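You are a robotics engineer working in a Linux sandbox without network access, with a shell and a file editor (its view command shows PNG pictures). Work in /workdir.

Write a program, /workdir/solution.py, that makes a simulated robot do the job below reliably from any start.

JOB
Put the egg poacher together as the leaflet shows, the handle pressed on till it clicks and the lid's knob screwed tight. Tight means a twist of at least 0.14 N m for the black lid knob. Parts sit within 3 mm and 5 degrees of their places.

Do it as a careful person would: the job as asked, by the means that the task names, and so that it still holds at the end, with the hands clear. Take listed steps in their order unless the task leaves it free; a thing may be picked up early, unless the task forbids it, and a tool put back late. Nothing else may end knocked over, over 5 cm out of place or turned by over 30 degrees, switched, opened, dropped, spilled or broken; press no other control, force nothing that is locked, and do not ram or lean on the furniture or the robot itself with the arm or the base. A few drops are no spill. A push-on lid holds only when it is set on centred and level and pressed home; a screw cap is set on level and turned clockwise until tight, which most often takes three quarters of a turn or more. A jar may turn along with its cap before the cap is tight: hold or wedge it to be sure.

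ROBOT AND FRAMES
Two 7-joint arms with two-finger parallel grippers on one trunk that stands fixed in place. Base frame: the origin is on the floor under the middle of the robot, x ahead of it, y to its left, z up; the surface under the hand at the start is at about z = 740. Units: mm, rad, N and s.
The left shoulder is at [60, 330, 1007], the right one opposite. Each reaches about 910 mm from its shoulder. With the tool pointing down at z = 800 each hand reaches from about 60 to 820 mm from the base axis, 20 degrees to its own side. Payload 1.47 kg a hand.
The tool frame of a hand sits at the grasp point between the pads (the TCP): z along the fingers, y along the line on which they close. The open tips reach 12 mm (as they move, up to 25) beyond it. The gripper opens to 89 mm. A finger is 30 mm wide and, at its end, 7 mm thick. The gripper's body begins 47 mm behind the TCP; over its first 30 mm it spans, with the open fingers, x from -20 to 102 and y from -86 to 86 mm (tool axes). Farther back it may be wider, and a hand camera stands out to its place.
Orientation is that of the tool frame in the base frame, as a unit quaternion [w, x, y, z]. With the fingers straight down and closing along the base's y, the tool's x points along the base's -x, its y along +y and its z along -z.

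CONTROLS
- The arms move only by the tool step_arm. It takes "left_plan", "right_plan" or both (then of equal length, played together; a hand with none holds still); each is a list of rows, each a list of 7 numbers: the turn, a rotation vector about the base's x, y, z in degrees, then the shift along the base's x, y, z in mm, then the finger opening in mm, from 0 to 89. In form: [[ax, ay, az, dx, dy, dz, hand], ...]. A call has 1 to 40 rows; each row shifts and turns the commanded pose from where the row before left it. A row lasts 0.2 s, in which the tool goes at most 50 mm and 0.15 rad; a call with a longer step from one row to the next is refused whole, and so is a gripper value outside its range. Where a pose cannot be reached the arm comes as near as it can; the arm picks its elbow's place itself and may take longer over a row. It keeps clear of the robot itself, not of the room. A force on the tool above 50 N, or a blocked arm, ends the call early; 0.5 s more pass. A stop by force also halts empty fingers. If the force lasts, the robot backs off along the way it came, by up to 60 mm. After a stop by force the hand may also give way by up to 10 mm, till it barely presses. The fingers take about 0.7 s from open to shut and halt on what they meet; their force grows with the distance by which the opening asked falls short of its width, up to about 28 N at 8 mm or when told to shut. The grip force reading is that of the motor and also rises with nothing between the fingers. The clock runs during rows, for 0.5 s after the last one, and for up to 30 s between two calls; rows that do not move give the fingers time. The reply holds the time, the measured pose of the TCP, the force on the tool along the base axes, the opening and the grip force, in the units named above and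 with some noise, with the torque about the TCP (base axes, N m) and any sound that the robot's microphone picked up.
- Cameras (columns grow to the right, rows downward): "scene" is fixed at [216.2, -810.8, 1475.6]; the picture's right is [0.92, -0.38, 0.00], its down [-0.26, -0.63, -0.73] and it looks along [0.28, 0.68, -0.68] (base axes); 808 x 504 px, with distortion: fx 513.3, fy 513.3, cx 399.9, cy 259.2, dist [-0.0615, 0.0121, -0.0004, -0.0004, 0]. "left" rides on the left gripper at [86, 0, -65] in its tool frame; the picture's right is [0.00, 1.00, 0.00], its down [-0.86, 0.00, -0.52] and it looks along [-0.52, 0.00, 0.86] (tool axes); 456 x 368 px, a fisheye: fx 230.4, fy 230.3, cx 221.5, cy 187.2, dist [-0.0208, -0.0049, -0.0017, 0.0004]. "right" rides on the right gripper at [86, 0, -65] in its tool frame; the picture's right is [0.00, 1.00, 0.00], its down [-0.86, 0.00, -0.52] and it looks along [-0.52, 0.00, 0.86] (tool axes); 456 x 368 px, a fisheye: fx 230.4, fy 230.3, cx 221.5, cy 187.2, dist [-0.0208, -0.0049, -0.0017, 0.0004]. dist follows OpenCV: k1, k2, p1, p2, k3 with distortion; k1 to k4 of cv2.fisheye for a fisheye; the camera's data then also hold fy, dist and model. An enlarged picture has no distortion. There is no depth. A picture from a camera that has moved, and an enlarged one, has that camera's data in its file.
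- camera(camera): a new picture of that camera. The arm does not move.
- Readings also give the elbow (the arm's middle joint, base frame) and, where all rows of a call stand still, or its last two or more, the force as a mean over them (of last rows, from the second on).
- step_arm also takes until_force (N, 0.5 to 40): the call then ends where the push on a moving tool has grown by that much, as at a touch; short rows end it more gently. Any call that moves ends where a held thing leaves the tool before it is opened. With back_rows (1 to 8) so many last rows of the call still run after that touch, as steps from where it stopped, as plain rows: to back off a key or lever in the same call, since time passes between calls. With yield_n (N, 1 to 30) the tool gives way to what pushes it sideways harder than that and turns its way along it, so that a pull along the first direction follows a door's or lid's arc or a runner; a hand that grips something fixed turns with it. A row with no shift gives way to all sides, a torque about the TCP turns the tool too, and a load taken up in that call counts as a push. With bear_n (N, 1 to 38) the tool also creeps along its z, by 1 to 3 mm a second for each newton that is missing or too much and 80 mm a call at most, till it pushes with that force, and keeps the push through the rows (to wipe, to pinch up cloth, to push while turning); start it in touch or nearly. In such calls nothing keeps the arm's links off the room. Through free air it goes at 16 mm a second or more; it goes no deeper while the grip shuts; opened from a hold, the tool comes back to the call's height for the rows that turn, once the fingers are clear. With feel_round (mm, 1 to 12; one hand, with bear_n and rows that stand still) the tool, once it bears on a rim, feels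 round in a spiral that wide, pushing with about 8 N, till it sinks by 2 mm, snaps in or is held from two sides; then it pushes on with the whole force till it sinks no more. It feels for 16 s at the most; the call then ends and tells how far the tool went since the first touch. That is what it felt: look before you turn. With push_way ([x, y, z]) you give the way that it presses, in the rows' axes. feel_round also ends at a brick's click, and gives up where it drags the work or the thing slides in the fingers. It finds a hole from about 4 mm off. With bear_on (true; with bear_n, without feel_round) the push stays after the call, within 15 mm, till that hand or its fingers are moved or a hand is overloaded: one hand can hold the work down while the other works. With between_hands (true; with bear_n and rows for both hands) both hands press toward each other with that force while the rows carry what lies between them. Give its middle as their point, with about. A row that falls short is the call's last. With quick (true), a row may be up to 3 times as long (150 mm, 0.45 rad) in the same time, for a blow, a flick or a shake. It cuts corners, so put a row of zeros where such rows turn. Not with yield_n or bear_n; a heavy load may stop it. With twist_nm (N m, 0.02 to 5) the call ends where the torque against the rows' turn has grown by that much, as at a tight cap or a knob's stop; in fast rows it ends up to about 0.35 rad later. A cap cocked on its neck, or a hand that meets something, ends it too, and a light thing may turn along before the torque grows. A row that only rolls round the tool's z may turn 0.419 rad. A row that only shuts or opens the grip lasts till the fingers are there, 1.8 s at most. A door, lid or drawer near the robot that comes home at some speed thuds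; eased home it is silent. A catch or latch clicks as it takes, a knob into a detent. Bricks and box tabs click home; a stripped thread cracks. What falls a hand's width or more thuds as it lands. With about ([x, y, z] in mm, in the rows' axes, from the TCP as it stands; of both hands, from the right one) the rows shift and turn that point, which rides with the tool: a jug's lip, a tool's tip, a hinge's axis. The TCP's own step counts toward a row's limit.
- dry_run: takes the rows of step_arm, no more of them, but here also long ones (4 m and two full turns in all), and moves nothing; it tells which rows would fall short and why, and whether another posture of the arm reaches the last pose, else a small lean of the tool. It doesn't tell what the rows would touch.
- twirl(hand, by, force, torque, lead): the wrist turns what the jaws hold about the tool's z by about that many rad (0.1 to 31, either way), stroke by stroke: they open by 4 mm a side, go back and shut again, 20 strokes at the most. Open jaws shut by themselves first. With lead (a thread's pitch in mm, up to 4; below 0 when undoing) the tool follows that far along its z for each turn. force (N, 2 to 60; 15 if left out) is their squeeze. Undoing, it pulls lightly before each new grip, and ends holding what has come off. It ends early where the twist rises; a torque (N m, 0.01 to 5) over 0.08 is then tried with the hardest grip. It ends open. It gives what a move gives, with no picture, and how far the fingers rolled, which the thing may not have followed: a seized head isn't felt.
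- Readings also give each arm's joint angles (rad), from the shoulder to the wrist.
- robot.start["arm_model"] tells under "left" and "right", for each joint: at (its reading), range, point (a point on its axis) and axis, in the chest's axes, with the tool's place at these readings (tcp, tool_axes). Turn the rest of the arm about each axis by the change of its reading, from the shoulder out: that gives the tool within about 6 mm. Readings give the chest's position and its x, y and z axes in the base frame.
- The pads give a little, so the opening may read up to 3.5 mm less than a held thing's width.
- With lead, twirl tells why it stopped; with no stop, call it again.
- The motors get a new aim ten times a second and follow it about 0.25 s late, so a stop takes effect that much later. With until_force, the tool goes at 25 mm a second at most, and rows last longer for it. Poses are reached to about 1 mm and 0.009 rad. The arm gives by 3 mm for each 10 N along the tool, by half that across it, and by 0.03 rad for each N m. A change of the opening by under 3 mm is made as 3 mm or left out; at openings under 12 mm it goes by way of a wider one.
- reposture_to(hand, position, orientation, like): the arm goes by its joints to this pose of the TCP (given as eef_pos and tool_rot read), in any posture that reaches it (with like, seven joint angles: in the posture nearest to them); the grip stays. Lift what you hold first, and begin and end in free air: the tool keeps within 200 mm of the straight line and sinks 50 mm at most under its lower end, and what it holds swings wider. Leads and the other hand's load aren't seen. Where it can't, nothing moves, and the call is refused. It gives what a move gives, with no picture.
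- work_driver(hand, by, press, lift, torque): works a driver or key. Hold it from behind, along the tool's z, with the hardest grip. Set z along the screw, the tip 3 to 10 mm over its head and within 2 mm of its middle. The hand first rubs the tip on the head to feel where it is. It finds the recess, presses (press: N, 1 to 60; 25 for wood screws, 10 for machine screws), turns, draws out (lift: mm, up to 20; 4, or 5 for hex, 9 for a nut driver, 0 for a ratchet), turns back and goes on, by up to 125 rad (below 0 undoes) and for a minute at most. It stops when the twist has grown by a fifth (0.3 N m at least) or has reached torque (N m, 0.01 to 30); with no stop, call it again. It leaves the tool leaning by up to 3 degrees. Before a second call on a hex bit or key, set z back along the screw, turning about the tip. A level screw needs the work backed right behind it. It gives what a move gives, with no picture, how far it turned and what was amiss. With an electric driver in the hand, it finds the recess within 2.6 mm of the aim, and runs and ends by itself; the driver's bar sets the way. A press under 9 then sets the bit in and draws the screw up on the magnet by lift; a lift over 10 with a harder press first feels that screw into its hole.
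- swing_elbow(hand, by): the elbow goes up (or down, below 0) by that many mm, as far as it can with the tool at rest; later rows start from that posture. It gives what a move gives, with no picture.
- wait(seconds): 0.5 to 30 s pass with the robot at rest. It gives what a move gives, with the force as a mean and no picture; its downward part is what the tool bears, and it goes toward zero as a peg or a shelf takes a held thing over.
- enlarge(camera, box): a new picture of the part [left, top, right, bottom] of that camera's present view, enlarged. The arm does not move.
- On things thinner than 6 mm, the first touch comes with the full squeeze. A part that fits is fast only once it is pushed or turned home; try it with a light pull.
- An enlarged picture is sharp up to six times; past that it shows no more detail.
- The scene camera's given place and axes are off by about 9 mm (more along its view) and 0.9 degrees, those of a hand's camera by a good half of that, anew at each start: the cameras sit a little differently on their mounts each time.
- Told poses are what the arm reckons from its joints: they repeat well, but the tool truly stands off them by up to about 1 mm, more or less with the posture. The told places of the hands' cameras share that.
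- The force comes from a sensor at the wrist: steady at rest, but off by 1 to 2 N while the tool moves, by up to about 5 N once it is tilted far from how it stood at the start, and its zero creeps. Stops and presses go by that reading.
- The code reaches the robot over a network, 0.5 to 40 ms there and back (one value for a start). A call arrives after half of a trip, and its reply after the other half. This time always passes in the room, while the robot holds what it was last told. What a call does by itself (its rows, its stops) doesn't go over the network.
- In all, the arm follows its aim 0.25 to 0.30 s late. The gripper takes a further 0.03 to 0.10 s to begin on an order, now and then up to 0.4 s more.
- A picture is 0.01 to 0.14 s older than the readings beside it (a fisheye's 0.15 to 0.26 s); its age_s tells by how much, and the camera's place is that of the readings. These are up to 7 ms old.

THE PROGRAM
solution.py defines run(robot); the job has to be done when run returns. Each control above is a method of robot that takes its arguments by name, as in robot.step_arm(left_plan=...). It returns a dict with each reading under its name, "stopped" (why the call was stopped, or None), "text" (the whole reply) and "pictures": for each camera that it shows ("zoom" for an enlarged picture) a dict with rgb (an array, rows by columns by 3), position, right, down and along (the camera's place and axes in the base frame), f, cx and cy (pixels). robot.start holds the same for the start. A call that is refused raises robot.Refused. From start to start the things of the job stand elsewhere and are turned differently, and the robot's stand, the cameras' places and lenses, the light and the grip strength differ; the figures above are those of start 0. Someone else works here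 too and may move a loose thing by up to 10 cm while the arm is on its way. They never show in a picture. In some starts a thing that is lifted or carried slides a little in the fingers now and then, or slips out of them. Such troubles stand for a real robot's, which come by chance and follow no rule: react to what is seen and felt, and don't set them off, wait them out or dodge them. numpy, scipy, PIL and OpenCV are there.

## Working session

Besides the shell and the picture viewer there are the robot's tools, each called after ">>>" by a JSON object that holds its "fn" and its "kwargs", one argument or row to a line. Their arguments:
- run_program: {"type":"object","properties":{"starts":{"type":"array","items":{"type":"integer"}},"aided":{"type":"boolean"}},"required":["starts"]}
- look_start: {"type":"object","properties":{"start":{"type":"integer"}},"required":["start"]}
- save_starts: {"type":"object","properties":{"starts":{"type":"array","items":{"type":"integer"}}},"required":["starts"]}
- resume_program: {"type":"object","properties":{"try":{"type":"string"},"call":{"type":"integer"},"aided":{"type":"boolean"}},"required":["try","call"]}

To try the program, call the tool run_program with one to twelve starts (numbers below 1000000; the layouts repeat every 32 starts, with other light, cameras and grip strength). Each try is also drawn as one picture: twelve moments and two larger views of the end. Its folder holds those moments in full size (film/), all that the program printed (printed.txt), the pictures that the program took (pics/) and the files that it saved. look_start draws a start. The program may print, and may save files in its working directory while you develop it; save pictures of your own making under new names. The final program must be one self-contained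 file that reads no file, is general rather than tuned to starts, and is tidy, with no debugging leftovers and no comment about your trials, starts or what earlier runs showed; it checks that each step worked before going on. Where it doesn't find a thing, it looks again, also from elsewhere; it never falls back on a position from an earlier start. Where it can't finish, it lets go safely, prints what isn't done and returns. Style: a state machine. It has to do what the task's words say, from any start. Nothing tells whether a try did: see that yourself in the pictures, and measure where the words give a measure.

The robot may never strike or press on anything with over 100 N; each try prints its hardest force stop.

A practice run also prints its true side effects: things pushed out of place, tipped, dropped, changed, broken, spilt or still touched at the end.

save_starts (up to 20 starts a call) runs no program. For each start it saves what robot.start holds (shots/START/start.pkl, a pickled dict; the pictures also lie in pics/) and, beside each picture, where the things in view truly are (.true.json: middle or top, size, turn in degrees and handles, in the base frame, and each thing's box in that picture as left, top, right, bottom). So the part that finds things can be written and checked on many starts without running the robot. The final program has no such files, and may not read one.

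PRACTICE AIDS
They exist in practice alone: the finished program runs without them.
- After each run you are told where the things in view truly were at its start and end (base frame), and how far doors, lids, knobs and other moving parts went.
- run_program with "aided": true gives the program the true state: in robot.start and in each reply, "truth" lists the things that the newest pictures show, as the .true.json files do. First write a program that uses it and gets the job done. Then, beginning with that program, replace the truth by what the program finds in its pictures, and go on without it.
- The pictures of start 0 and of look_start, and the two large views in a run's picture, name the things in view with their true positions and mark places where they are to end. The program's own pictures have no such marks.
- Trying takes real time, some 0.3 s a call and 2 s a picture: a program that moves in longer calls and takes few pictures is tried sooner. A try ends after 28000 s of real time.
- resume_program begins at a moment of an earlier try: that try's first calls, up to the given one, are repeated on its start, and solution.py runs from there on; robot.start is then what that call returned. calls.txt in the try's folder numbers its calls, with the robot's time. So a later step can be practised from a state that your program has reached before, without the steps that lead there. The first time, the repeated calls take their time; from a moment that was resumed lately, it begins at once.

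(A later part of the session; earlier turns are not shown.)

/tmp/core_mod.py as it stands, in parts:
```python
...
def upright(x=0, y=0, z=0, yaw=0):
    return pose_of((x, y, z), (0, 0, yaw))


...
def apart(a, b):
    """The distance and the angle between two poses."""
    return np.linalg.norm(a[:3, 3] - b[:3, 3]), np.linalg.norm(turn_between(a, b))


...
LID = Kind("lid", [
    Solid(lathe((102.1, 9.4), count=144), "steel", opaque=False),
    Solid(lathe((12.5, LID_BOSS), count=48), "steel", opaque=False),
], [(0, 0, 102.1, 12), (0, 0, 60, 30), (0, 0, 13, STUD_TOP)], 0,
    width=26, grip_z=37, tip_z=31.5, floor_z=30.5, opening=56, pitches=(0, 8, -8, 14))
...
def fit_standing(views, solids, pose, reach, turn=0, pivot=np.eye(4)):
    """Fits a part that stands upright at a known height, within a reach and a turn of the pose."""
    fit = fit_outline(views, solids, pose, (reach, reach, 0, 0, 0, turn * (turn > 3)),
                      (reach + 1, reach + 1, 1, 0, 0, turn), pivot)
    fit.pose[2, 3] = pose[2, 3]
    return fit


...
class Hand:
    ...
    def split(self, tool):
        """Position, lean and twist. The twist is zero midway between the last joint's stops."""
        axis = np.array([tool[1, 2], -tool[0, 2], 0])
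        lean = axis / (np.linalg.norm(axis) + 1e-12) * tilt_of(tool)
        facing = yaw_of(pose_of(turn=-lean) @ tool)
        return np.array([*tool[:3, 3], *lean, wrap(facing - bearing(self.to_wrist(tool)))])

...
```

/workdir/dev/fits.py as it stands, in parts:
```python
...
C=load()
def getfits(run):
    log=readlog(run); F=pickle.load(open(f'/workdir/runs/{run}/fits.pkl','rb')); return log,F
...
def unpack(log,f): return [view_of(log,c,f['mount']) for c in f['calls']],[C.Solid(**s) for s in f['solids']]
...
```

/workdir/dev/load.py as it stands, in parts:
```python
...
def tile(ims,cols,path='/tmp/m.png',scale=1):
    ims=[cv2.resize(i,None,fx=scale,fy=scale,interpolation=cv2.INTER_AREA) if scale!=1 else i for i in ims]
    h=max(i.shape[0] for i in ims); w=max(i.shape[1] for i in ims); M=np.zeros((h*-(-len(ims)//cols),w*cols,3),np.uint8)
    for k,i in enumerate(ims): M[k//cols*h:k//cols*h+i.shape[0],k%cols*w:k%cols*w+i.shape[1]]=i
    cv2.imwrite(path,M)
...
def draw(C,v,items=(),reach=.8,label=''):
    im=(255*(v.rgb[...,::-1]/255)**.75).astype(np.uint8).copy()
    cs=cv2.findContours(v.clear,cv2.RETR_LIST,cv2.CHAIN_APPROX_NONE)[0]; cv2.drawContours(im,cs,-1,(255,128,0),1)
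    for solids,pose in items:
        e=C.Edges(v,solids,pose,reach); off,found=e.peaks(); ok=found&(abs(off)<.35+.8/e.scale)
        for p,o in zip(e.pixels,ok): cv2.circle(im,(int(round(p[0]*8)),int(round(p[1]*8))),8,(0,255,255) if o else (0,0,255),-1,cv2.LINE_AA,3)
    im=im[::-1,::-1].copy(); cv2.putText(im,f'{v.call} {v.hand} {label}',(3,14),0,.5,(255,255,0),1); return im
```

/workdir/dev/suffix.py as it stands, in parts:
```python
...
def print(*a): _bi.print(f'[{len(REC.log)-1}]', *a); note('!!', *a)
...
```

```bash
cd /workdir; cat src/h_job.py; cat dev/build.sh dev/suffix.py dev/x_drop.py
```

```text
# ------------------------------------------------------------------------------- handling

EASY = 7        # a plan that costs more than this is replaced by a relay, if there is one


def search_pattern(step, rings):
    """Offsets on a grid, from the middle outward."""
    grid = [np.array(cell) * step for cell in product(range(-rings, rings + 1), repeat=2)]
    return sorted((cell for cell in grid if np.hypot(*cell) < (rings + 0.3) * step), key=np.linalg.norm)


class Handling:
    """Takes parts, carries them and puts them down."""

    def __init__(self, scene, motion, eyes, planner):
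        self.scene, self.motion, self.eyes, self.planner = scene, motion, eyes, planner

    def take(self, part, grip):
        hand, kind = grip.hand, part.kind
        hover = max(part.top + 14, LOWEST_TRAVEL) - part.pose[2, 3] - kind.tip_z
        hand.grip(grip.opening)
        self.motion.travel(hand, shifted(grip.taking(part.pose), z=hover))
        self.eyes.confirm(hand, part)
        tool = grip.taking(part.pose)
        hand.move(shifted(tool, z=hover))
        if hand.lower(tool) and hand.pose[2, 3] > tool[2, 3] + 2:
            raise Trouble(f"the fingers met something beside the {kind.name}")
        hand.grip(kind.width - 6)
        if not hand.holds(kind.width):
            raise Trouble(f"the fingers did not get hold of the {kind.name}")
        hand.load, hand.held = part, inverse(hand.pose) @ part.pose @ grip.turn
        hand.held[1, 3] = inverse(grip.tool)[1, 3]
        escape = self.planner.escape(part)
        if escape.any():
            hand.rise(2)
            if hand.follow(hand.path([shifted(hand.pose, *escape)], 4), until_force=5):
                raise Trouble(f"the {kind.name} is stuck")
        hand.move(hand.within_reach(shifted(hand.pose, z=max(30, LOWEST_TRAVEL - part.pose[2, 3]))), speed=15)
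        if not kind.tipping:
            self.eyes.measure_load(hand)

    def carry(self, hand, goal, height):
        """Brings the load over its goal."""
        self.motion.travel(hand, hand.within_reach(shifted(goal, z=height) @ inverse(hand.held)))

    def lower_load(self, hand, goal):
        """Lowers the load by touch. Gives the height over its goal at which it came to rest."""
        tool = goal @ inverse(hand.held)
        hand.move(shifted(tool, z=hand.pose[2, 3] - tool[2, 3]))
        if not hand.lower(tool, beyond=8):
            raise Trouble(f"there is nothing under the {hand.load.kind.name}")
        return (hand.pose @ hand.held)[2, 3] - goal[2, 3]

    def let_go(self, hand, pose):
        part = hand.load
        hand.rise(0.5)
        hand.grip(min(84, part.kind.opening))
        hand.load, part.pose = None, pose
        hand.rise(max(15, part.top + 15 - hand.lowest()))

    def set_down(self, hand, place):
        self.carry(hand, place, LOWEST_TRAVEL - TABLE_Z)
        with suppress(Trouble):
            self.eyes.measure_load(hand)
        if self.lower_load(hand, place) > 15:
            raise Trouble(f"something is under the {hand.load.kind.name}")
        self.let_go(hand, place)

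    def relay(self, part, way):
        grip, place = way
        self.take(part, grip)
        self.set_down(grip.hand, place)

    def empty(self, hand):
        """Frees the hand after a step has gone wrong. What it still holds goes on the table."""
        part = hand.load
        if part:
            hand.rise(20)
        if part and hand.holds(part.kind.width):
            grip = Grip(hand, part.kind, 0, 0)
            grip.tool = inverse(hand.held)
            way = self.planner.best_place(part, [(0, grip)])[1]
            if way is None:
                raise Trouble(f"there is no free place for the {part.kind.name}")
            self.set_down(hand, way[1])
        hand.load = None
        hand.grip(min(89, round(hand.opening) + 15))

    def fetch(self, part):
        """Takes a part for seating, after a relay if need be. Gives the hand and the seat in the pan's frame."""
        planner, eyes = self.planner, self.eyes
        if part.on_table:
            eyes.inspect(eyes.nearest_hand(part), part)
        cost, way = planner.direct(part)
        if cost > EASY:
            relay_cost, relay = planner.relay(part)
            if relay_cost < cost:
                self.relay(part, relay)
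                eyes.inspect(relay[0].hand, part)
                cost, way = planner.direct(part)
        if way is None:
            raise Trouble(f"the {part.kind.name} is out of reach")
        grip, seat = way
        in_pan = inverse(self.scene.pan.pose) @ seat
        if part.on_table:
            eyes.measure_pan(grip.hand)
        self.take(part, grip)
        return grip.hand, in_pan

    def lay_in(self, part):
        """Lays the rack, a cup or the lid in the pan. A cup drops the last bit, once the fingers touch the rack."""
        pan = self.scene.pan
        hand, in_pan = self.fetch(part)
        for _ in range(3):
            self.carry(hand, pan.pose @ in_pan, PAN_RIM + 18 - in_pan[2, 3])
            self.eyes.measure_load(hand)
            self.eyes.confirm_pan(hand)
            height = self.lower_load(hand, pan.pose @ in_pan)
            on_rack = hand.lowest() < pan.pose[2, 3] + RACK_SEAT + 5
            if height < 3 or part.kind is CUP and (height < 8 or on_rack):
                return self.let_go(hand, pan.pose @ in_pan)
        raise Trouble(f"the {part.kind.name} does not come to rest at its place")

    def turn_cup(self, cup, angle):
        """Turns a cup in its hole, with the fingertips pressed lightly on its flange."""
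        angle = np.clip(1.2 * angle, -40, 40)

        def turned(tool, by):
            return cup.pose @ upright(yaw=by) @ inverse(cup.pose) @ tool

        options = []
        for hand, facing, pitch in product(self.motion.hands, (0, 180), CUP.pitches):
            touch = tool_pose((0, 0, CUP_FLANGE + abs(pitch) / 4), facing, pitch) @ pose_of((0, 0, -fingertip(60)))
            strain = hand.strain(cup.pose @ touch) + hand.strain(turned(cup.pose @ touch, angle))
            options.append((strain + abs(pitch) / 2, hand, touch))
        cost, hand, touch = min(options, key=lambda option: option[0])
        if cost == np.inf:
            raise Trouble("the cup is out of reach")
        hand.grip(60)
        self.motion.travel(hand, shifted(cup.pose @ touch, z=35))
        self.eyes.confirm(hand, cup)
        tool = cup.pose @ touch
        hand.move(shifted(tool, z=35))
        if not hand.lower(tool, beyond=4) or hand.pose[2, 3] > tool[2, 3] + 5:
            raise Trouble("the fingers did not get down on the cup's flange")
        hand.follow([turned(shifted(hand.pose, z=-1.2), by) for by in np.linspace(0, angle, 7)])
        hand.rise(35)

    def slip_over(self, hand, goal, peg, step):
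        """Feels for the spot at which the load sinks over a peg that stands this high above its goal."""
        for offset in search_pattern(step, 3):
            tool = goal @ upright(*offset) @ inverse(hand.held)
            hand.settle(shifted(tool, z=peg + 3))
            hand.lower(tool, beyond=3, force=3)
            if (hand.pose @ hand.held)[2, 3] < goal[2, 3] + peg - 4:
                return
            hand.rise(3)
        raise Trouble(f"the {hand.load.kind.name} does not go on")

    def stroke(self, hand, spot, angle, step, push):
        """Grips the knob and turns it clockwise. Gives the angle turned, and whether it got tight."""
        start = hand.join([*spot, 0, 0, 0, angle / 2])
        hand.move(shifted(hand.pose, z=spot[2] - hand.pose[2, 3]), start)
        hand.settle(start)
        hand.grip(0)
        if not hand.holds(KNOB.width):
            raise Trouble("the fingers did not get hold of the knob")
        tight = hand.play([[0, 0, -step, 0, 0, 0]] * (angle // step), bear_n=push, twist_nm=TIGHT)
        turned = angle / 2 - hand.twist(hand.pose)
        hand.grip(52)
        return turned, tight


# ------------------------------------------------------------------------------------ job

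TIGHT = 0.24            # N m
LEAST_TURN = 720        # a knob that stops sooner is cocked on its stud
MOST_STEPS, MOST_REPEATS = 90, 2


class State(Enum):
    SURVEY = auto()
    CALIBRATE = auto()
    STAND_UP = auto()
    MAKE_ROOM = auto()
    HOOK_HANDLE = auto()
    PRESS_HANDLE = auto()
    SEAT_RACK = auto()
    SEAT_CUP = auto()
    SEAT_LID = auto()
    CHECK_SEAT = auto()
    SET_KNOB = auto()
    SCREW_KNOB = auto()
    RECOVER = auto()
    DONE = auto()


class Job:
    """The state machine. Each state does one step, checks it and names the next state."""

    def __init__(self, robot):
        readings = dict(robot.start)
        self.failures = (Trouble, robot.Refused)
        self.hands = [Hand(robot, name, readings) for name in ("left", "right")]
        self.scene = Scene()
        self.motion = Motion(self.scene, self.hands)
        self.planner = Planner(self.scene, self.hands)
        self.eyes = Eyes(self.scene, self.hands, self.motion)
        self.handling = Handling(self.scene, self.motion, self.eyes, self.planner)
        self.knob_turn = 0
        self.knob_tight = False

    def run(self):
        state, troubles = State.SURVEY, Counter()
        for _ in range(MOST_STEPS):
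            try:
                state = getattr(self, state.name.lower())()
            except self.failures as trouble:
                print(f"{state.name}: {trouble}")
                troubles[state, str(trouble)] += 1
                state = State.RECOVER
            if state is State.DONE or max(troubles.values(), default=0) > MOST_REPEATS:
                break
        self.withdraw()
        undone = [words for _, words in self.still_to_do()]
        print("Not done: " + "; ".join(undone) if undone else "The egg poacher is put together.")

    def still_to_do(self):
        missing = self.scene.missing
        clicked = not missing(HANDLE) and any(hand.heard_snap for hand in self.hands)
        return [(state, words) for state, words, due in (
            (State.HOOK_HANDLE, "the handle is not on its lug", missing(HANDLE)),
            (State.PRESS_HANDLE, "the handle has not clicked", not clicked),
            (State.SEAT_RACK, "the rack is not in", missing(RACK)),
            (State.SEAT_CUP, f"{missing(CUP)} of the cups are not in", missing(CUP)),
            (State.SEAT_LID, "the lid is not on", missing(LID)),
            (State.SET_KNOB, "the knob is not on", missing(KNOB)),
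            (State.SCREW_KNOB, "the knob is not tight", not self.knob_tight)) if due]

    def next_step(self):
        if not all(hand.camera.calibrated for hand in self.hands):
            return State.CALIBRATE
        if self.scene.doubtful():
            return State.STAND_UP
        if self.scene.missing(HANDLE) and self.in_the_way():
            return State.MAKE_ROOM
        if self.scene.unchecked():
            return State.CHECK_SEAT
        return next((state for state, _ in self.still_to_do()), State.DONE)

    def in_the_way(self):
        """The parts that would lie under the handle once it is on."""
        return [part for part in self.scene.loose
                if part.kind is not HANDLE and part.gap([self.scene.handle_room()]) < 10]

    def choose(self, kind):
        parts = self.scene.of(kind)
        if not parts:
            raise Trouble(f"no {kind.name} is found")
        return min(parts, key=lambda part: part.middle[0])

    # The states.

    def survey(self):
        table = self.eyes.survey()
        kind = {State.SEAT_RACK: RACK, State.SEAT_CUP: CUP, State.SEAT_LID: LID}.get(self.next_step())
        if kind and len(self.scene.of(kind)) < self.scene.missing(kind):
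            self.eyes.search_pan(kind)
        if kind in (RACK, LID) and not self.scene.of(kind):
            pose = table.find_leaning(kind)
            self.scene.loose += [] if pose is None else [Part(kind, pose, doubtful=True)]
        return self.next_step()

    def calibrate(self):
        for hand in self.hands[::-1]:
            if not hand.camera.calibrated:
                self.eyes.calibrate(hand)
        self.eyes.map_table()
        return self.next_step()

    def stand_up(self):
        """Looks well at a doubtful part. If it leans or has fallen over, sets it upright on the table."""
        part = self.scene.doubtful()[0]
        try:
            self.eyes.inspect_doubtful(self.eyes.nearest_hand(part), part)
        finally:
            part.doubtful = False
        if part.on_table and tilt_of(part.pose) < 3 and not part.kind.tipping:
            part.pose = upright(*part.pose[:2, 3], TABLE_Z, yaw_of(part.pose))
            return self.next_step()
        way = part.kind.tipping and self.planner.righting(part) or self.planner.relay(part)[1]
        if way is None:
            raise Trouble(f"the {part.kind.name} has tumbled out of reach")
        self.handling.relay(part, way)
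        return State.SURVEY

    def make_room(self):
        part = self.in_the_way()[0]
        self.eyes.inspect(self.eyes.nearest_hand(part), part)
        way = self.planner.relay(part)[1]
        if way is None:
            raise Trouble(f"the {part.kind.name} can't be moved out of the handle's way")
        self.handling.relay(part, way)
        return self.next_step()

    def hook_handle(self):
        handle, pan = self.choose(HANDLE), self.scene.pan
        hand, in_pan = self.handling.fetch(handle)
        views = []
        for side in (-50, 50):
            self.handling.carry(hand, pan.pose @ in_pan @ upright(y=side), 35)
            views.append(hand.look(apply(pan.pose, PAN.solids[1].points), 6))
        self.eyes.measure_lug(views)
        self.handling.carry(hand, pan.pose @ in_pan, 35)
        self.eyes.measure_load(hand)
        self.handling.slip_over(hand, pan.pose @ in_pan, LUG_TOP - BRACKET_TOP, 0.5)
        self.handling.let_go(hand, pan.pose @ in_pan)
        self.scene.seat(handle)
        return self.next_step()

    def press_handle(self):
        """One hand holds the pan down by its floor while the other presses on the handle's head."""
        self.eyes.measure_pan(self.eyes.nearest_hand(self.scene.handle_room()))
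        (holder, hold), (presser, press) = self.planner.press_poses()
        for hand in self.hands:
            hand.grip(0)
        self.motion.travel(holder, shifted(hold, z=PAN_RIM + 25))
        if not holder.lower(hold, beyond=5) or holder.pose[2, 3] > hold[2, 3] + 4:
            raise Trouble("the pan's floor is not where it was expected")
        holder.play([[0] * 6] * 4, bear_n=20, bear_on=True, push_way=[0, 0, -1])
        self.motion.cross(presser, shifted(press, z=25))
        if not presser.lower(press, beyond=4):
            raise Trouble("the handle is not on the lug")
        for push in (34, 38):
            if not presser.heard_snap:
                presser.play([[0] * 6] * 8, bear_n=push, push_way=[0, 0, -1])
        presser.rise(40)
        self.motion.park(presser)
        holder.rise(PAN_RIM + 25)
        if not presser.heard_snap:
            raise Trouble("the handle did not click")
        return self.next_step()

    def seat_rack(self):
        self.handling.lay_in(self.choose(RACK))
        return State.CHECK_SEAT

    def seat_cup(self):
        self.handling.lay_in(self.choose(CUP))
        return State.CHECK_SEAT

    def seat_lid(self):
        self.handling.lay_in(self.choose(LID))
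        return State.CHECK_SEAT

    def check_seat(self):
        """Looks at a part that lies in the pan. A cup is turned right; rack and lid are laid in anew."""
        part = self.scene.unchecked()[0]
        self.eyes.measure_seated(self.nearest_now(part), part)
        seat = self.scene.nearest_seat(part)
        distance, angle = apart(part.pose, seat)[0], wrap(yaw_of(seat) - yaw_of(part.pose))
        if part.kind is CUP and distance > 6:
            raise Trouble("the cup is not in its hole")
        if part.kind is CUP and abs(angle) > 2.5:
            self.handling.turn_cup(part, angle)
        elif part.kind is RACK and (distance > 1.8 or abs(angle) > 1.8) or part.kind is LID and distance > 4:
            self.handling.lay_in(part)
        else:
            self.scene.seat(part)
        return self.next_step()

    def set_knob(self):
        knob = self.choose(KNOB)
        hand, in_pan = self.handling.fetch(knob)
        lid, seat = self.scene.mounted(LID), self.scene.pan.pose @ in_pan
        seat[:2, 3] = lid.pose[:2, 3]
        self.handling.carry(hand, seat, 30)
        self.eyes.measure_load(hand)
        self.eyes.confirm(hand, lid)
        seat[:2, 3] = lid.pose[:2, 3]
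        self.handling.slip_over(hand, seat, STUD_TOP - LID_BOSS, 0.8)
        self.handling.let_go(hand, seat)
        self.scene.seat(knob)
        return self.next_step()

    def screw_knob(self):
        """Runs the knob in with a light push, then tightens it with a push that keeps the lid from turning."""
        knob, lid = self.scene.mounted(KNOB), self.scene.mounted(LID)
        hand = self.nearest_now(knob)
        height = (knob.pose @ Grip(hand, KNOB, 0, 0).tool)[2, 3] + 1
        hand.grip(KNOB.opening)
        self.motion.travel(hand, hand.join([*lid.pose[:2, 3], height + 35, 0, 0, 0, 90]))
        self.eyes.confirm(hand, lid)
        spot = np.array([*lid.pose[:2, 3], height])
        if hand.lower(hand.join([*spot, 0, 0, 0, 90])):
            raise Trouble("the fingers met something beside the knob")
        stops = 0
        for _ in range(16):
            running_in = self.knob_turn < 850 and not stops
            turned, stopped = self.handling.stroke(hand, spot, *((300, 12, 6) if running_in else (120, 5, 14)))
            self.knob_turn += turned
            stops = stops + 1 if stopped and (not stops or turned < 45) else int(stopped)
            if stops == 2:
                break
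        hand.rise(40)
        if stops < 2 or self.knob_turn < LEAST_TURN:
            raise Trouble("the knob does not run home")
        self.knob_tight = True
        return self.next_step()

    def recover(self):
        for hand in self.hands:
            self.handling.empty(hand)
        return State.STAND_UP if self.scene.doubtful() else State.SURVEY

    def nearest_now(self, part):
        return min(self.hands, key=lambda hand: np.linalg.norm(hand.pose[:3, 3] - part.middle))

    def withdraw(self):
        """Leaves both hands empty and clear."""
        for hand in self.hands:
            with suppress(*self.failures):
                self.handling.empty(hand)
            with suppress(*self.failures):
                if hand.load:
                    hand.lower(shifted(hand.pose, z=TABLE_Z - hand.pose[2, 3]))
                    self.handling.let_go(hand, hand.pose @ hand.held)
        for hand in self.hands:
            with suppress(*self.failures):
                self.motion.park(hand)


def run(robot):
    Job(robot).run()
#!/bin/bash
# build.sh [extra files...]: solution.py = src + dev recorder + extras;  build.sh final: src only
cd /workdir
if [ "$1" = final ]; then cat src/*.py > solution.py; else cat src/*.py dev/suffix.py "$@" > solution.py; fi
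python3 -m py_compile solution.py && wc -l solution.py


# ======================= development only: recorder =======================
import pickle as _pickle, traceback as _tb, time as _time, sys as _sys, builtins as _bi
np.set_printoptions(precision=2, suppress=True, linewidth=200)
_run = run
_NOTES = open('notes.txt', 'w'); _FITS = []
def _short(a):
    if isinstance(a, tuple) and a and isinstance(a[0], Grip):
        g, p = a; return f'{g.hand.name} f{g.facing} p{g.pitch} a{g.along} s{g.skew} -> {p[:2,3].round()} yaw {yaw_of(p):.0f}'
    return a
def note(*a): _bi.print(f'[{len(REC.log)-1}]', *map(_short, a), file=_NOTES, flush=True)
def print(*a): _bi.print(f'[{len(REC.log)-1}]', *a); note('!!', *a)
_KEY = {'pan':'poaching pan','lid':'poacher lid','rack':'rack','handle':'handle','cup':'poaching cup','knob':'knob'}
def _truth_error(kind, pose):
    T = next((r['truth'] for _, _, r in REC.log[::-1] if r.get('pictures') and r.get('truth')), None)
    T = [t for t in T or [] if _KEY[kind.name] in t['name'] and not (kind is LID and 'knob' in t['name'])]
    if not T: return ''
    c = apply(pose, [{'pan':23.4,'handle':68.7}.get(kind.name,0),0,{'pan':32,'handle':9,'rack':16,'cup':21.6,'lid':26.7,'knob':14}[kind.name]])
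    t = min(T, key=lambda t: np.linalg.norm(t['centre'] - c))
    return f"err {(c - t['centre']).round(1)}" + (f" yaw {wrap(yaw_of(pose) - t['yaw'], kind.symmetry):.1f}" if kind.symmetry else '') + (f" tilt {t['tilt']}/{tilt_of(pose):.0f}" if t['tilt'] or tilt_of(pose) > 1.5 else '')
_fit_outline = fit_outline
def fit_outline(views, solids, pose, *a, **k):
    fit = _fit_outline(views, solids, pose, *a, **k); fit.info = (views, solids, pose); return fit
_accept = accept
def accept(part, fit, *a):
    views, solids, pose = fit.info; who = _sys._getframe(1).f_code.co_name
    d = inverse(pose) @ fit.pose
    note(f'  fit#{len(_FITS)} {who} {part.kind.name} q {fit.quality:.2f} n {fit.visible} moved {d[:3,3].round(1)} {turn_between(np.eye(4), d).round(1)}', _truth_error(part.kind, fit.pose))
    _FITS.append(dict(who=who, kind=part.kind.name, calls=[v.call for v in views], mount=views[0].camera.mount.copy(), solids=[vars(s) for s in solids], start=pose, pose=fit.pose, q=fit.quality))
    return _accept(part, fit, *a)
def _after(cls, name, f):
    g = getattr(cls, name)
    def h(self, *a, **k):
        r = g(self, *a, **k); f(self, r, *a, **k); return r
    setattr(cls, name, h)
def _from(name): return _sys._getframe(3).f_code.co_name == name
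_after(Planner, 'direct', lambda s, r, p: _from('fetch') and note(f'{p.kind.name} direct {r[0]:.1f}', r[1]))
_after(Planner, 'relay', lambda s, r, p: note(f'{p.kind.name} relay {r[0]:.1f}', r[1]))
_after(Planner, 'righting', lambda s, r, p: note(f'{p.kind.name} righting', r))
_after(TableMap, 'find_leaning', lambda s, r, k: note('leaning', k.name, None if r is None else (r[:3, 3].round(), round(tilt_of(r)), _truth_error(k, r))))
_after(Planner, 'press_poses', lambda s, r: note('press', [(h.name, round(h.twist(t)), round(tilt_of(t))) for h, t in r]))
_after(Handling, 'lower_load', lambda s, r, h, g: note(f'put at {r:.1f}'))
_after(Hand, 'lower', lambda s, r, g, **k: (_from('slip_over') or _from('turn_cup') or _from('press_handle')) and note('touch', r, (s.pose[:3, 3] - g[:3, 3]).round(1)))
_after(Hand, 'play', lambda s, r, rows, **k: 'bear_n' in k and note('bear', k['bear_n'], r, 'F', s.read('contact_force'), 'T', s.read('ft_torque'), 'z', round(s.pose[2, 3] - TABLE_Z, 1), 'tw', round(s.twist(s.pose))))
_after(Scene, 'nearest_seat', lambda s, r, p: note(p.kind.name, 'off by', np.round(apart(p.pose, r), 1)))
_view = Hand.view
def _v(self, picture):
    v = _view(self, picture); v.call = len(REC.log) - 1; return v
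Hand.view = _v
_calibrate = calibrate
def calibrate(views, kind, pose):
    r = _calibrate(views, kind, pose); m = views[0].camera.mount
    note('calibrated on', kind.name, round(r, 2), m[:3,3].round(2), turn_between(np.eye(4), m).round(2)); return r
_map = Eyes.map_table
def _m(self):
    table = _map(self); s = self.scene
    note('map', s.corners.round().astype(int).tolist(), 'leaflet', None if s.leaflet is None else (s.leaflet[:2,3].round(), round(yaw_of(s.leaflet))), [(p.kind.name, *p.pose[:2,3].round().astype(int).tolist()) for p in [s.pan] + s.loose])
    return table
Eyes.map_table = _m
for _s in State:
    if hasattr(Job, _s.name.lower()):
        def _wrap(f, name):
            def g(self): note('==', name); return f(self)
            return g
        setattr(Job, _s.name.lower(), _wrap(getattr(Job, _s.name.lower()), _s.name))
class _Rec:
    def __init__(s, robot):
        s._r = robot; s.start = robot.start; s.Refused = robot.Refused; s.log = [('start', {}, s._strip(robot.start))]
    def _strip(s, reply):
        d = dict(reply)
        if d.get('pictures'):
            d['pictures'] = {k: {**v, 'rgb': cv2.imencode('.png', np.ascontiguousarray(v['rgb']))[1]} for k, v in d['pictures'].items()}
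        return d
    def __getattr__(s, name):
        def call(**k):
            try: r = getattr(s._r, name)(**k)
            except s._r.Refused as e:
                s.log.append((name, k, {'refused': str(e)})); raise
            s.log.append((name, k, s._strip(r)))
            if r.get('stopped') and 'asked' not in r['stopped']: note('   stop', r['stopped'])
            if r.get('heard'): note('   heard', r['heard'])
            for key in r:
                if ('reach' in key or 'short' in key) and name != 'swing_elbow': note('   ', key, r[key])
            return r
        return call
def run(robot):
    global REC
    REC = _Rec(robot); t0 = _time.process_time()
    try: _run(REC)
    except Exception: _tb.print_exc(limit=-3); _tb.print_exc(file=_NOTES)
    finally:
        print('end; cpu', round(_time.process_time() - t0)); _pickle.dump(REC.log, open('log.pkl', 'wb')); _pickle.dump(_FITS, open('fits.pkl', 'wb')); _NOTES.close()

# development only: lets parts fall on the way, to practise the recovery
_DROPS = {'rack': 1, 'cup': 2, 'lid': 1, 'knob': 1}; _SALT = 1; _RNG = None
_carry = Handling.carry
def _c(self, hand, goal, height):
    global _RNG
    if _RNG is None: _RNG = np.random.default_rng(int(REC.start['pictures']['scene']['rgb'].sum()) + _SALT)
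    kind = hand.load.kind
    if _DROPS.get(kind.name) and _sys._getframe(1).f_code.co_name != 'set_down':
        _DROPS[kind.name] -= 1
        end = hand.within_reach(shifted(goal, z=max(height, 80 - goal[2, 3] + TABLE_Z)) @ inverse(hand.held))
        for other in self.motion.hands:
            if other is not hand: self.motion.park(other)
        start = shifted(hand.pose, z=max(0, end[2, 3] - hand.pose[2, 3]))
        way = end[:3, 3] - start[:3, 3]; far = np.linalg.norm(way)
        if kind.name in ('cup', 'knob') and _RNG.random() < 0.7:
            spot = shifted(start, *(way / far * _RNG.uniform(0, min(60, far))))
            spot = hand.join([*spot[:3, 3], 0, 0, 0, _RNG.choice([-80, 80])])
            hand.move(hand.within_reach(spot))
            tipped = hand.pose @ pose_of(turn=(0, 70, 0))
            if hand.strain(tipped) < np.inf: hand.move(tipped)
            o = hand.asked_opening; w = hand.pose[:3, 1] * 18
            REC.step_arm(**{hand.name + '_plan': [[0, 0, 0, 0, 0, 0, 89.]]}); hand.asked_opening = 89; hand.play([[0] * 6])
        else:
            hand.move(start)
            k = int(_RNG.uniform(0.1, 0.9) * far / 30); row = [0, 0, 0, *map(float, way / far * 30)]
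            REC.step_arm(**{hand.name + '_plan': [row + [float(hand.asked_opening)]] * k + [row + [89.]] * 2}); hand.asked_opening = 89; hand.play([[0] * 6])
        raise Trouble(f'TEST DROP {kind.name} {_DROPS[kind.name]}')
    return _carry(self, hand, goal, height)
Handling.carry = _c
```

```bash
cd /workdir; sed -n 135,170p src/b_vision.py; cat dev/ed.py dev/load.py dev/fits.py dev/x_lean.py; ls dev; ls; ls tries 2>/dev/null | tail -5
```

```text
        samples = {name: map_coordinates(channel, [grid[..., 1], grid[..., 0]], order=1, mode="nearest").mean(2)
                   for name, channel in self.view.channels.items()}
        level = samples["light"].mean(1, keepdims=True) + 20
        light, green = (2 * gaussian_filter1d(samples[name], 2, axis=1, order=1) / level / contrast
                        for name, contrast in EDGE_CONTRAST.items())
        strength = np.zeros_like(light)
        for index, solid in enumerate(solids):
            rows = self.solid == index
            strength[rows] = EDGE_STRENGTH[solid.edge](light[rows], green[rows])
        return strength[:, 6:-6]

    def offsets(self, pose, mount=None):
        """How far each point moves along its normal if the part has this pose."""
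        moved = self.view.pixels(apply(pose, self.points), mount) - self.pixels
        return (moved * self.normals).sum(1) / self.scale

    def peaks(self):
        """The offset of the strongest edge on each normal, and whether there is one."""
        best = self.strength[:, 1:-1].argmax(1) + 1
        before, top, after = (self.strength[np.arange(len(best)), best + k] for k in (-1, 0, 1))
        between = np.clip(0.5 * (before - after) / np.minimum(before - 2 * top + after, -1e-6), -1, 1)
        found = (top > FAINTEST_EDGE) & (top >= before) & (top >= after)
        return (best + between - self.half) / 2 / self.scale, found

    def support(self, offsets, slack):
        """For each row of offsets, the sum of the edge strength within slack of them."""
        if not len(self.points):
            return np.zeros(len(offsets))
        near = maximum_filter1d(self.strength, 1 + 2 * int(2 * slack * self.scale.mean()), axis=1)
        near = np.tanh(np.maximum(near, 0) ** 2 * 2)
        index = np.clip(np.round(2 * offsets * self.scale).astype(int) + self.half, 0, 2 * self.half)
        return near[np.arange(len(self.points)), index].sum(1)


@dataclass
class Fit:
def edit(path, *pairs):
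    path='/workdir/'+path; s=open(path).read()
    for a,b in zip(pairs[::2],pairs[1::2]):
        assert s.count(a)==1, (s.count(a), a)
        s=s.replace(a,b)
    open(path,'w').write(s)
def between(path, start, end, new):
    path='/workdir/'+path; s=open(path).read()
    assert s.count(start)==1, (s.count(start), start)
    i=s.index(start); j=s.index(end,i+1) if end else len(s)
    open(path,'w').write(s[:i]+new+s[j:])
import glob,types,sys
def load(upto='z'):
    src=''.join(open(f).read() for f in sorted(glob.glob('/workdir/src/*.py')) if f.split('/')[-1][0]<=upto)
    open('/tmp/core_mod.py','w').write(src); sys.path.insert(0,'/tmp')
    import importlib, core_mod; return importlib.reload(core_mod)
import pickle,cv2,numpy as np
def readlog(run):
    log=pickle.load(open(f'/workdir/runs/{run}/log.pkl','rb'))
    for _,_,r in log:
        for p in (r.get('pictures') or {}).values(): p['rgb']=cv2.imdecode(p['rgb'],1)
    return log
def views(C,log,cams=None):
    """list of (call, hand, View, truth)"""
    from scipy.spatial.transform import Rotation
    cams=cams or {h:C.Camera() for h in('left','right')}; out=[]; rd=None
    for i,(name,k,r) in enumerate(log):
        if 'left_eef_pos' in r: rd=r
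        for key,p in (r.get('pictures') or {}).items():
            h=k.get('camera',key)
            if h=='scene': continue
            q=rd[h+'_tool_rot']; T=C.pose_of(rd[h+'_eef_pos']); T[:3,:3]=Rotation.from_quat([*q[1:],q[0]]).as_matrix()
            v=C.View(p,cams[h],T,rd[h+'_opening']); v.rgb=p['rgb']; v.call=i; v.hand=h; v.truth=r.get('truth'); out.append(v)
    return out
def tile(ims,cols,path='/tmp/m.png',scale=1):
    ims=[cv2.resize(i,None,fx=scale,fy=scale,interpolation=cv2.INTER_AREA) if scale!=1 else i for i in ims]
    h=max(i.shape[0] for i in ims); w=max(i.shape[1] for i in ims); M=np.zeros((h*-(-len(ims)//cols),w*cols,3),np.uint8)
    for k,i in enumerate(ims): M[k//cols*h:k//cols*h+i.shape[0],k%cols*w:k%cols*w+i.shape[1]]=i
    cv2.imwrite(path,M)
def mapimg(M,z=10): return (np.dstack([M.layer(z),M.layer(z,1),M.layer(z)])[::-1,::-1]*255).astype(np.uint8)
def draw(C,v,items=(),reach=.8,label=''):
    im=(255*(v.rgb[...,::-1]/255)**.75).astype(np.uint8).copy()
    cs=cv2.findContours(v.clear,cv2.RETR_LIST,cv2.CHAIN_APPROX_NONE)[0]; cv2.drawContours(im,cs,-1,(255,128,0),1)
    for solids,pose in items:
        e=C.Edges(v,solids,pose,reach); off,found=e.peaks(); ok=found&(abs(off)<.35+.8/e.scale)
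        for p,o in zip(e.pixels,ok): cv2.circle(im,(int(round(p[0]*8)),int(round(p[1]*8))),8,(0,255,255) if o else (0,0,255),-1,cv2.LINE_AA,3)
    im=im[::-1,::-1].copy(); cv2.putText(im,f'{v.call} {v.hand} {label}',(3,14),0,.5,(255,255,0),1); return im
"""fits.py RUN:i,j,k [RUN:..] [-c cols] [-s scale] : overlays of recorded fits -> /tmp/m.png"""
from load import *
import sys
C=load()
def getfits(run):
    log=readlog(run); F=pickle.load(open(f'/workdir/runs/{run}/fits.pkl','rb')); return log,F
def view_of(log,call,mount):
    from scipy.spatial.transform import Rotation
    name,k,r=log[call]; h=k['camera']; rd=next(x[2] for x in log[call::-1] if 'left_eef_pos' in x[2])
    cam=C.Camera(); cam.mount=mount; cam.calibrated=True
    H=C.Hand(None,h,rd); H.camera=cam; p=list(r['pictures'].values())[0]
    v=H.view(p); v.rgb=p['rgb']; v.call=call; v.hand=h; v.truth=r.get('truth'); return v
def unpack(log,f): return [view_of(log,c,f['mount']) for c in f['calls']],[C.Solid(**s) for s in f['solids']]
if __name__=='__main__':
    a=sys.argv[1:]; cols=4; scale=1; raw=False
    if '-c' in a: i=a.index('-c'); cols=int(a[i+1]); del a[i:i+2]
    if '-s' in a: i=a.index('-s'); scale=float(a[i+1]); del a[i:i+2]
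    if '-r' in a: a.remove('-r'); raw=True
    ims=[]
    for spec in a:
        run,ids=spec.split(':'); log,F=getfits(run)
        for i in ids.split(','):
            f=F[int(i)]; vs,solids=unpack(log,f)
            ims+=[draw(C,v,[] if raw else [(solids,f['pose'])],label=f"{run[4:]} #{i} {f['who']} {f['q']:.2f}") for v in vs]
    tile(ims,cols,scale=scale)

def _run(robot):
    job = Job(robot); out = {}
    for hand in job.hands:
        for h in job.hands: h.move(h.home)
        for x, y, facing in product((350, 450, 550, 650, 750), (0, 150, 300), range(0, 360, 30)):
            at = lambda p, z=35: tool_pose((x, y * hand.side, TABLE_Z + z), facing * hand.side, p) @ pose_of((0, 0, -12))
            try:
                poses = hand.path([hand.within_reach(at(0, 150))], 45)
            except Exception as e:
                continue
            poses = poses[1::2] + poses[-1:] if len(poses) > 28 else poses
            n = len(poses)
            poses = [hand.pose] + poses + [at(p, max(35, 150 - 3 * p)) for p in range(8, 81, 8)]
            rows = [[*map(float, turn_between(a, b)), *map(float, b[:3, 3] - a[:3, 3]), 89.] for a, b in zip(poses, poses[1:])]
            try: r = robot.dry_run(**{hand.name + '_plan': rows})
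            except robot.Refused as e: r = {'text': 'refused ' + str(e)}
            out[hand.name, x, y, facing] = n, r['text']
    _pickle.dump(out, open('lean.pkl', 'wb'))
build.sh
cal1.py
cal2.py
cal3.py
cal4.py
cmd.py
e1.py
ed.py
fits.py
geo.py
joints.py
layouts.py
load.py
mont.py
op.py
slips.py
src_022
suffix.py
surveys.py
t_below.py
t_cal.py
t_false.py
t_load.py
t_map.py
t_pan.py
tmp_e.py
tmp_t.py
tr.py
x_drop.py
x_lean.py
xlib.py
__pycache__
dev
pics
runs
shots
solution.py
src
start0
```

```bash
cd /workdir; ls runs | tail -30; for r in runs/024*; do echo "--- $r"; grep '!!' $r/notes.txt | cut -c1-150 | head -30; done
```

```text
020_start4
021_start32
021_start33
021_start34
021_start35
021_start36
021_start37
021_start38
021_start39
021_start40
021_start41
021_start42
021_start43
022_start11
022_start13
022_start2
022_start44
022_start45
022_start46
022_start47
022_start64
022_start65
022_start66
023_start0
024_start0
024_start1
024_start3
024_start5
024_start6
024_start7
--- runs/024_start0
[122] !! SEAT_RACK: TEST DROP rack 0
[242] !! SEAT_CUP: TEST DROP cup 1
[285] !! SEAT_CUP: TEST DROP cup 0
[318] !! SEAT_CUP: the cup is not where it was expected
[327] !! SEAT_CUP: the cup is not where it was expected
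[463] !! SEAT_LID: TEST DROP lid 0
[504] !! STAND_UP: the fingers did not get hold of the lid
[542] !! STAND_UP: the fingers did not get hold of the lid
[587] !! STAND_UP: the fingers did not get hold of the lid
[591] !! Not done: the lid is not on; the knob is not on; the knob is not tight
[591] !! end; cpu 88
--- runs/024_start1
[139] !! SEAT_RACK: TEST DROP rack 0
[260] !! SEAT_CUP: stopped in row 11 (left hand): the arm was blocked (hand on something outside); the commanded pose is now the measured one
[261] !! RECOVER: stopped in row 2 (left hand): the arm was blocked; the commanded pose is now the measured one
[262] !! RECOVER: no free way for the left hand
[263] !! RECOVER: no free way for the left hand
[264] !! RECOVER: no free way for the left hand
[267] !! Not done: 4 of the cups are not in; the lid is not on; the knob is not on; the knob is not tight
[267] !! end; cpu 38
--- runs/024_start3
[143] !! SEAT_RACK: TEST DROP rack 0
[259] !! SEAT_CUP: stopped in row 10 (left hand): the arm was blocked; the commanded pose is now the measured one
[260] !! RECOVER: stopped in row 1 (left hand): the arm was blocked (hand on something outside); the commanded pose is now the measured one
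[261] !! RECOVER: no free way for the left hand
[262] !! RECOVER: no free way for the left hand
[263] !! RECOVER: no free way for the left hand
[266] !! Not done: 4 of the cups are not in; the lid is not on; the knob is not on; the knob is not tight
[266] !! end; cpu 39
--- runs/024_start5
[120] !! SEAT_RACK: TEST DROP rack 0
[158] !! STAND_UP: the rack is not where it was expected
[194] !! STAND_UP: the rack is not where it was expected
[230] !! STAND_UP: the rack is not where it was expected
[232] !! Not done: the rack is not in; 4 of the cups are not in; the lid is not on; the knob is not on; the knob is not tight
[232] !! end; cpu 51
--- runs/024_start6
[125] !! SEAT_RACK: TEST DROP rack 0
[160] !! STAND_UP: the rack is not where it was expected
[196] !! STAND_UP: the rack is not where it was expected
[231] !! STAND_UP: the rack is not where it was expected
[233] !! Not done: the rack is not in; 4 of the cups are not in; the lid is not on; the knob is not on; the knob is not tight
[233] !! end; cpu 53
--- runs/024_start7
[141] !! SEAT_RACK: TEST DROP rack 0
[263] !! SEAT_CUP: TEST DROP cup 1
[310] !! SEAT_CUP: TEST DROP cup 0
[428] !! SEAT_CUP: stopped in row 6 (left hand): the held thing left the tool; the commanded pose is now the measured one
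[505] !! SEAT_CUP: no cup is found
[535] !! SEAT_CUP: no cup is found
[565] !! SEAT_CUP: no cup is found
[568] !! Not done: 1 of the cups are not in; the lid is not on; the knob is not on; the knob is not tight
[568] !! end; cpu 60
```

```bash
cd /workdir/dev; cat slips.py; python3 slips.py '0[12]*' 2>&1 | tail -40
```

```text
"""slips.py RUNGLOB: what happened at each slip"""
import pickle,glob,sys,numpy as np,os
np.set_printoptions(precision=0,suppress=True,linewidth=200)
for d in sorted(sum([glob.glob('/workdir/runs/'+g) for g in sys.argv[1:]],[])):
    if not os.path.exists(d+'/log.pkl') or 'left the tool' not in open(d+'/printed.txt').read(): continue
    log=pickle.load(open(d+'/log.pkl','rb'))
    for i,(n,k,r) in enumerate(log):
        if r.get('stopped') and 'left the tool' in r['stopped']:
            h='left' if '(left' in r['stopped'] else 'right'
            j=max(j for j in range(i) if log[j][0]=='step_arm' and h+'_plan' in log[j][1] and len(log[j][1][h+'_plan'])==1 and not any(log[j][1][h+'_plan'][0][:6]))
            prev=next(x[2] for x in log[i-1::-1] if 'time_s' in x[2] and h+'_eef_pos' in x[2])
            rows=np.array(k[h+'_plan']); row=int(r['stopped'].split('row ')[1].split()[0]) if 'row ' in r['stopped'] else len(rows)
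            print(d.split('/')[-1],i,h,'t',r['time_s'],'since grip',round(r['time_s']-log[j][2]['time_s'],1),'grip at',np.array(log[j][2][h+'_eef_pos']),'w',log[j][2][h+'_opening'],'now',np.array(r[h+'_eef_pos']),'op',r[h+'_opening'],'row',row,'/',len(rows),rows[row-1][:6], r.get('heard'))
            p=np.array(r[h+'_eef_pos'][:2]); w=log[j][2][h+'_opening']
            key='rack' if w<20 else 'cup' if w>60 else 'knob' if w>33 else None
            for x in log[i+1:i+40]:
                T=[t for t in x[2].get('truth') or [] if x[2].get('pictures') and (key in t['name'] and (key!='cup' or 'rack' not in t['name']) if key else 'handle' in t['name'] or 'glass' in t['name'])]
                T=[t for t in T if np.linalg.norm(t['centre'][:2]-p)<170]
                if T:
                    t=min(T,key=lambda t:np.linalg.norm(t['centre'][:2]-p)); print('     ->',t['name'],np.array(t['centre']),'tilt',t['tilt'],'off',np.array(t['centre'][:2])-p); break
018_start5 248 left t 457.6 since grip 1.0 grip at [601.  21. 810.] w 0.0 now [587.  29. 842.] op 0.0 row 3 / 16 [  0.   0.  -7. -22.  23.  11.] None
019_start2 59 right t 121.1 since grip 1.6 grip at [ 710. -541.  768.] w 26.0 now [ 710. -541.  831.] op 0.0 row 7 / 7 [0. 0. 0. 0. 0. 0.] None
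     -> clip-on pan handle [ 751. -490.  749.] tilt 0 off [41. 51.]
020_start11 70 right t 127.2 since grip 1.8 grip at [ 725. -368.  768.] w 26.1 now [ 725. -368.  831.] op 0.0 row 7 / 7 [0. 0. 0. 0. 0. 0.] None
     -> clip-on pan handle [ 775. -417.  749.] tilt 0 off [ 50. -49.]
020_start11 153 left t 280.2 since grip 1.4 grip at [ 499. -170.  770.] w 15.8 now [ 499. -170.  831.] op 0.0 row 5 / 7 [ 0.  0.  0.  0.  0. 12.] None
     -> cup rack [ 500. -171.  756.] tilt 0 off [ 1. -1.]
020_start11 195 left t 348.1 since grip 4.4 grip at [ 498. -170.  771.] w 15.8 now [608.  23. 856.] op 0.0 row 8 / 12 [ 0.  0.  5. 16. 29. -0.] None
     -> cup rack [539. -96. 790.] tilt 22 off [ -69. -119.]
020_start13 67 right t 117.4 since grip 1.9 grip at [ 783. -316.  769.] w 27.4 now [ 783. -316.  832.] op 0.0 row 7 / 7 [0. 0. 0. 0. 0. 0.] None
     -> clip-on pan handle [ 834. -285.  749.] tilt 0 off [51. 31.]
020_start2 70 right t 123.9 since grip 1.7 grip at [ 710. -540.  768.] w 26.0 now [ 710. -541.  831.] op 0.0 row 7 / 7 [0. 0. 0. 0. 0. 0.] None
     -> clip-on pan handle [ 751. -492.  749.] tilt 0 off [41. 49.]
020_start2 209 left t 362.9 since grip 3.5 grip at [575. 448. 778.] w 72.0 now [569. 384. 866.] op 0.0 row 4 / 12 [  0.  -0.  -7.  -3. -31.  -0.] None
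     -> black poaching cup [540. 541. 753.] tilt 166 off [-29. 157.]
021_start43 123 left t 215.8 since grip 3.8 grip at [ 501. -169.  771.] w 16.0 now [564. -55. 857.] op 0.0 row 6 / 12 [ 0.  0.  6. 16. 28. -0.] None
     -> cup rack [ 535. -117.  756.] tilt 0 off [-29. -62.]
022_start13 102 right t 174.5 since grip 1.4 grip at [ 843. -304.  771.] w 26.6 now [ 842. -304.  830.] op 20.0 row 5 / 7 [ 0.  0.  0.  0.  0. 12.] None
     -> clip-on pan handle [ 903. -262.  749.] tilt 0 off [61. 42.]
022_start2 276 right t 460.8 since grip 3.9 grip at [ 726. -357.  776.] w 37.5 now [ 678. -265.  907.] op 30.8 row 6 / 12 [  0.  -0.   1. -15.  28.  -0.] thud
     -> black lid knob [ 838. -300.  756.] tilt 68 off [160. -35.]
022_start65 115 right t 205.6 since grip 1.7 grip at [ 533. -331.  772.] w 15.9 now [ 532. -330.  834.] op 3.6 row 7 / 7 [0. 0. 0. 0. 0. 0.] None
     -> cup rack [ 533. -328.  756.] tilt 0 off [1. 2.]
024_start7 428 left t 724.3 since grip 1.5 grip at [792. 220. 778.] w 69.5 now [792. 220. 840.] op 65.5 row 6 / 7 [0. 0. 0. 0. 0. 0.] None
     -> black poaching cup [805. 230. 761.] tilt 0 off [13. 10.]
```

```bash
cd /workdir/dev; cat > tmp_e.py <<'EOF'
from fits import *
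import glob
from dataclasses import replace
ims=[]
for d in sorted(glob.glob('/workdir/runs/02[12]_*'))[:22]:
    run=d.split('/')[-1]; log,F=getfits(run)
    on=[i for i,f in enumerate(F) if f['who']=='measure_seated' and f['kind']=='lid']
    if not on: continue
    off=[i for i,f in enumerate(F[:on[0]]) if f['who']=='measure_pan'][-1]
    out=[]
    for i in (on[0],off):
        f=F[i]; vs,solids=unpack(log,f)
        pose=f['pose'] if i==on[0] else f['pose']@C.upright(z=C.LID_SEAT)
        rim=C.fit_standing(vs,C.LID.solids[:1],pose,12)
        r=[]
        for e in ('any','steel'):
            boss=[replace(C.LID.solids[1],edge=e)]
            b=C.fit_standing(vs,boss,rim.pose,1.5); r+=[round(b.quality,2),b.visible,round(C.apart(b.pose,rim.pose)[0],1)]
        out.append((round(rim.quality,2),r))
        if len(ims)<8: ims.append(draw(C,vs[0],[(boss,b.pose)]))
    print(run,out)
tile(ims,4)
EOF
python3 tmp_e.py
```

```text
021_start32 [(0.96, [0.81, 78, np.float64(0.3), 0.0, 78, np.float64(0.0)]), (0.54, [0.15, 78, np.float64(0.5), 0.0, 78, np.float64(0.0)])]
021_start33 [(0.94, [1.0, 78, np.float64(0.1), 0.0, 78, np.float64(0.0)]), (0.41, [0.4, 78, np.float64(1.4), 0.01, 78, np.float64(0.1)])]
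021_start34 [(0.96, [0.86, 78, np.float64(0.3), 0.05, 78, np.float64(0.3)]), (0.51, [0.32, 78, np.float64(2.0), 0.03, 78, np.float64(0.9)])]
021_start35 [(0.96, [1.0, 78, np.float64(0.2), 0.0, 78, np.float64(0.0)]), (0.44, [0.21, 78, np.float64(1.7), 0.0, 78, np.float64(0.0)])]
021_start36 [(0.96, [1.0, 78, np.float64(0.2), 0.03, 78, np.float64(0.2)]), (0.42, [0.24, 78, np.float64(1.0), 0.0, 78, np.float64(0.0)])]
021_start37 [(0.96, [1.0, 78, np.float64(0.2), 0.0, 78, np.float64(0.0)]), (0.52, [0.28, 78, np.float64(1.5), 0.0, 78, np.float64(0.0)])]
021_start38 [(0.96, [1.0, 78, np.float64(0.2), 0.12, 78, np.float64(1.2)]), (0.52, [0.23, 78, np.float64(0.2), 0.0, 78, np.float64(0.0)])]
021_start39 [(0.96, [0.94, 78, np.float64(0.6), 0.0, 78, np.float64(0.0)]), (0.43, [0.17, 78, np.float64(0.4), 0.0, 78, np.float64(0.0)])]
021_start40 [(0.96, [1.0, 78, np.float64(0.1), 0.08, 78, np.float64(0.6)]), (0.43, [0.37, 78, np.float64(1.5), 0.0, 78, np.float64(0.1)])]
021_start41 [(0.96, [0.6, 78, np.float64(0.5), 0.0, 78, np.float64(0.0)]), (0.5, [0.42, 78, np.float64(1.1), 0.04, 78, np.float64(0.6)])]
021_start42 [(0.99, [0.97, 78, np.float64(0.1), 0.0, 78, np.float64(0.0)]), (0.47, [0.35, 78, np.float64(1.5), 0.0, 78, np.float64(0.0)])]
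021_start43 [(0.96, [0.88, 78, np.float64(0.2), 0.0, 78, np.float64(0.0)]), (0.45, [0.26, 78, np.float64(0.1), 0.0, 78, np.float64(0.0)])]
022_start11 [(0.93, [0.94, 78, np.float64(0.4), 0.0, 78, np.float64(0.0)]), (0.44, [0.46, 78, np.float64(2.7), 0.0, 78, np.float64(0.0)])]
022_start13 [(0.96, [0.86, 78, np.float64(0.5), 0.05, 78, np.float64(0.7)]), (0.4, [0.22, 78, np.float64(0.4), 0.0, 78, np.float64(0.1)])]
022_start2 [(0.96, [0.83, 78, np.float64(0.6), 0.05, 78, np.float64(0.5)]), (0.49, [0.18, 78, np.float64(1.3), 0.0, 78, np.float64(0.0)])]
022_start44 [(0.96, [0.88, 78, np.float64(0.6), 0.0, 78, np.float64(0.0)]), (0.38, [0.26, 78, np.float64(1.1), 0.0, 78, np.float64(0.0)])]
022_start45 [(0.96, [0.9, 78, np.float64(0.3), 0.0, 78, np.float64(0.0)]), (0.42, [0.41, 78, np.float64(1.4), 0.0, 78, np.float64(0.0)])]
022_start46 [(0.81, [1.0, 78, np.float64(0.1), 0.0, 78, np.float64(0.0)]), (0.44, [0.27, 78, np.float64(0.3), 0.0, 78, np.float64(0.0)])]
022_start47 [(0.96, [0.95, 78, np.float64(0.4), 0.01, 78, np.float64(0.5)]), (0.47, [0.37, 78, np.float64(1.5), 0.0, 78, np.float64(0.0)])]
022_start64 [(0.96, [0.87, 78, np.float64(0.7), 0.0, 78, np.float64(0.0)]), (0.41, [0.47, 78, np.float64(1.2), 0.0, 78, np.float64(0.0)])]
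022_start65 [(0.96, [1.0, 78, np.float64(0.1), 0.0, 78, np.float64(0.0)]), (0.37, [0.41, 78, np.float64(1.2), 0.0, 78, np.float64(0.0)])]
022_start66 [(0.96, [0.97, 78, np.float64(0.4), 0.05, 78, np.float64(1.3)]), (0.48, [0.29, 78, np.float64(0.9), 0.0, 78, np.float64(0.0)])]
```

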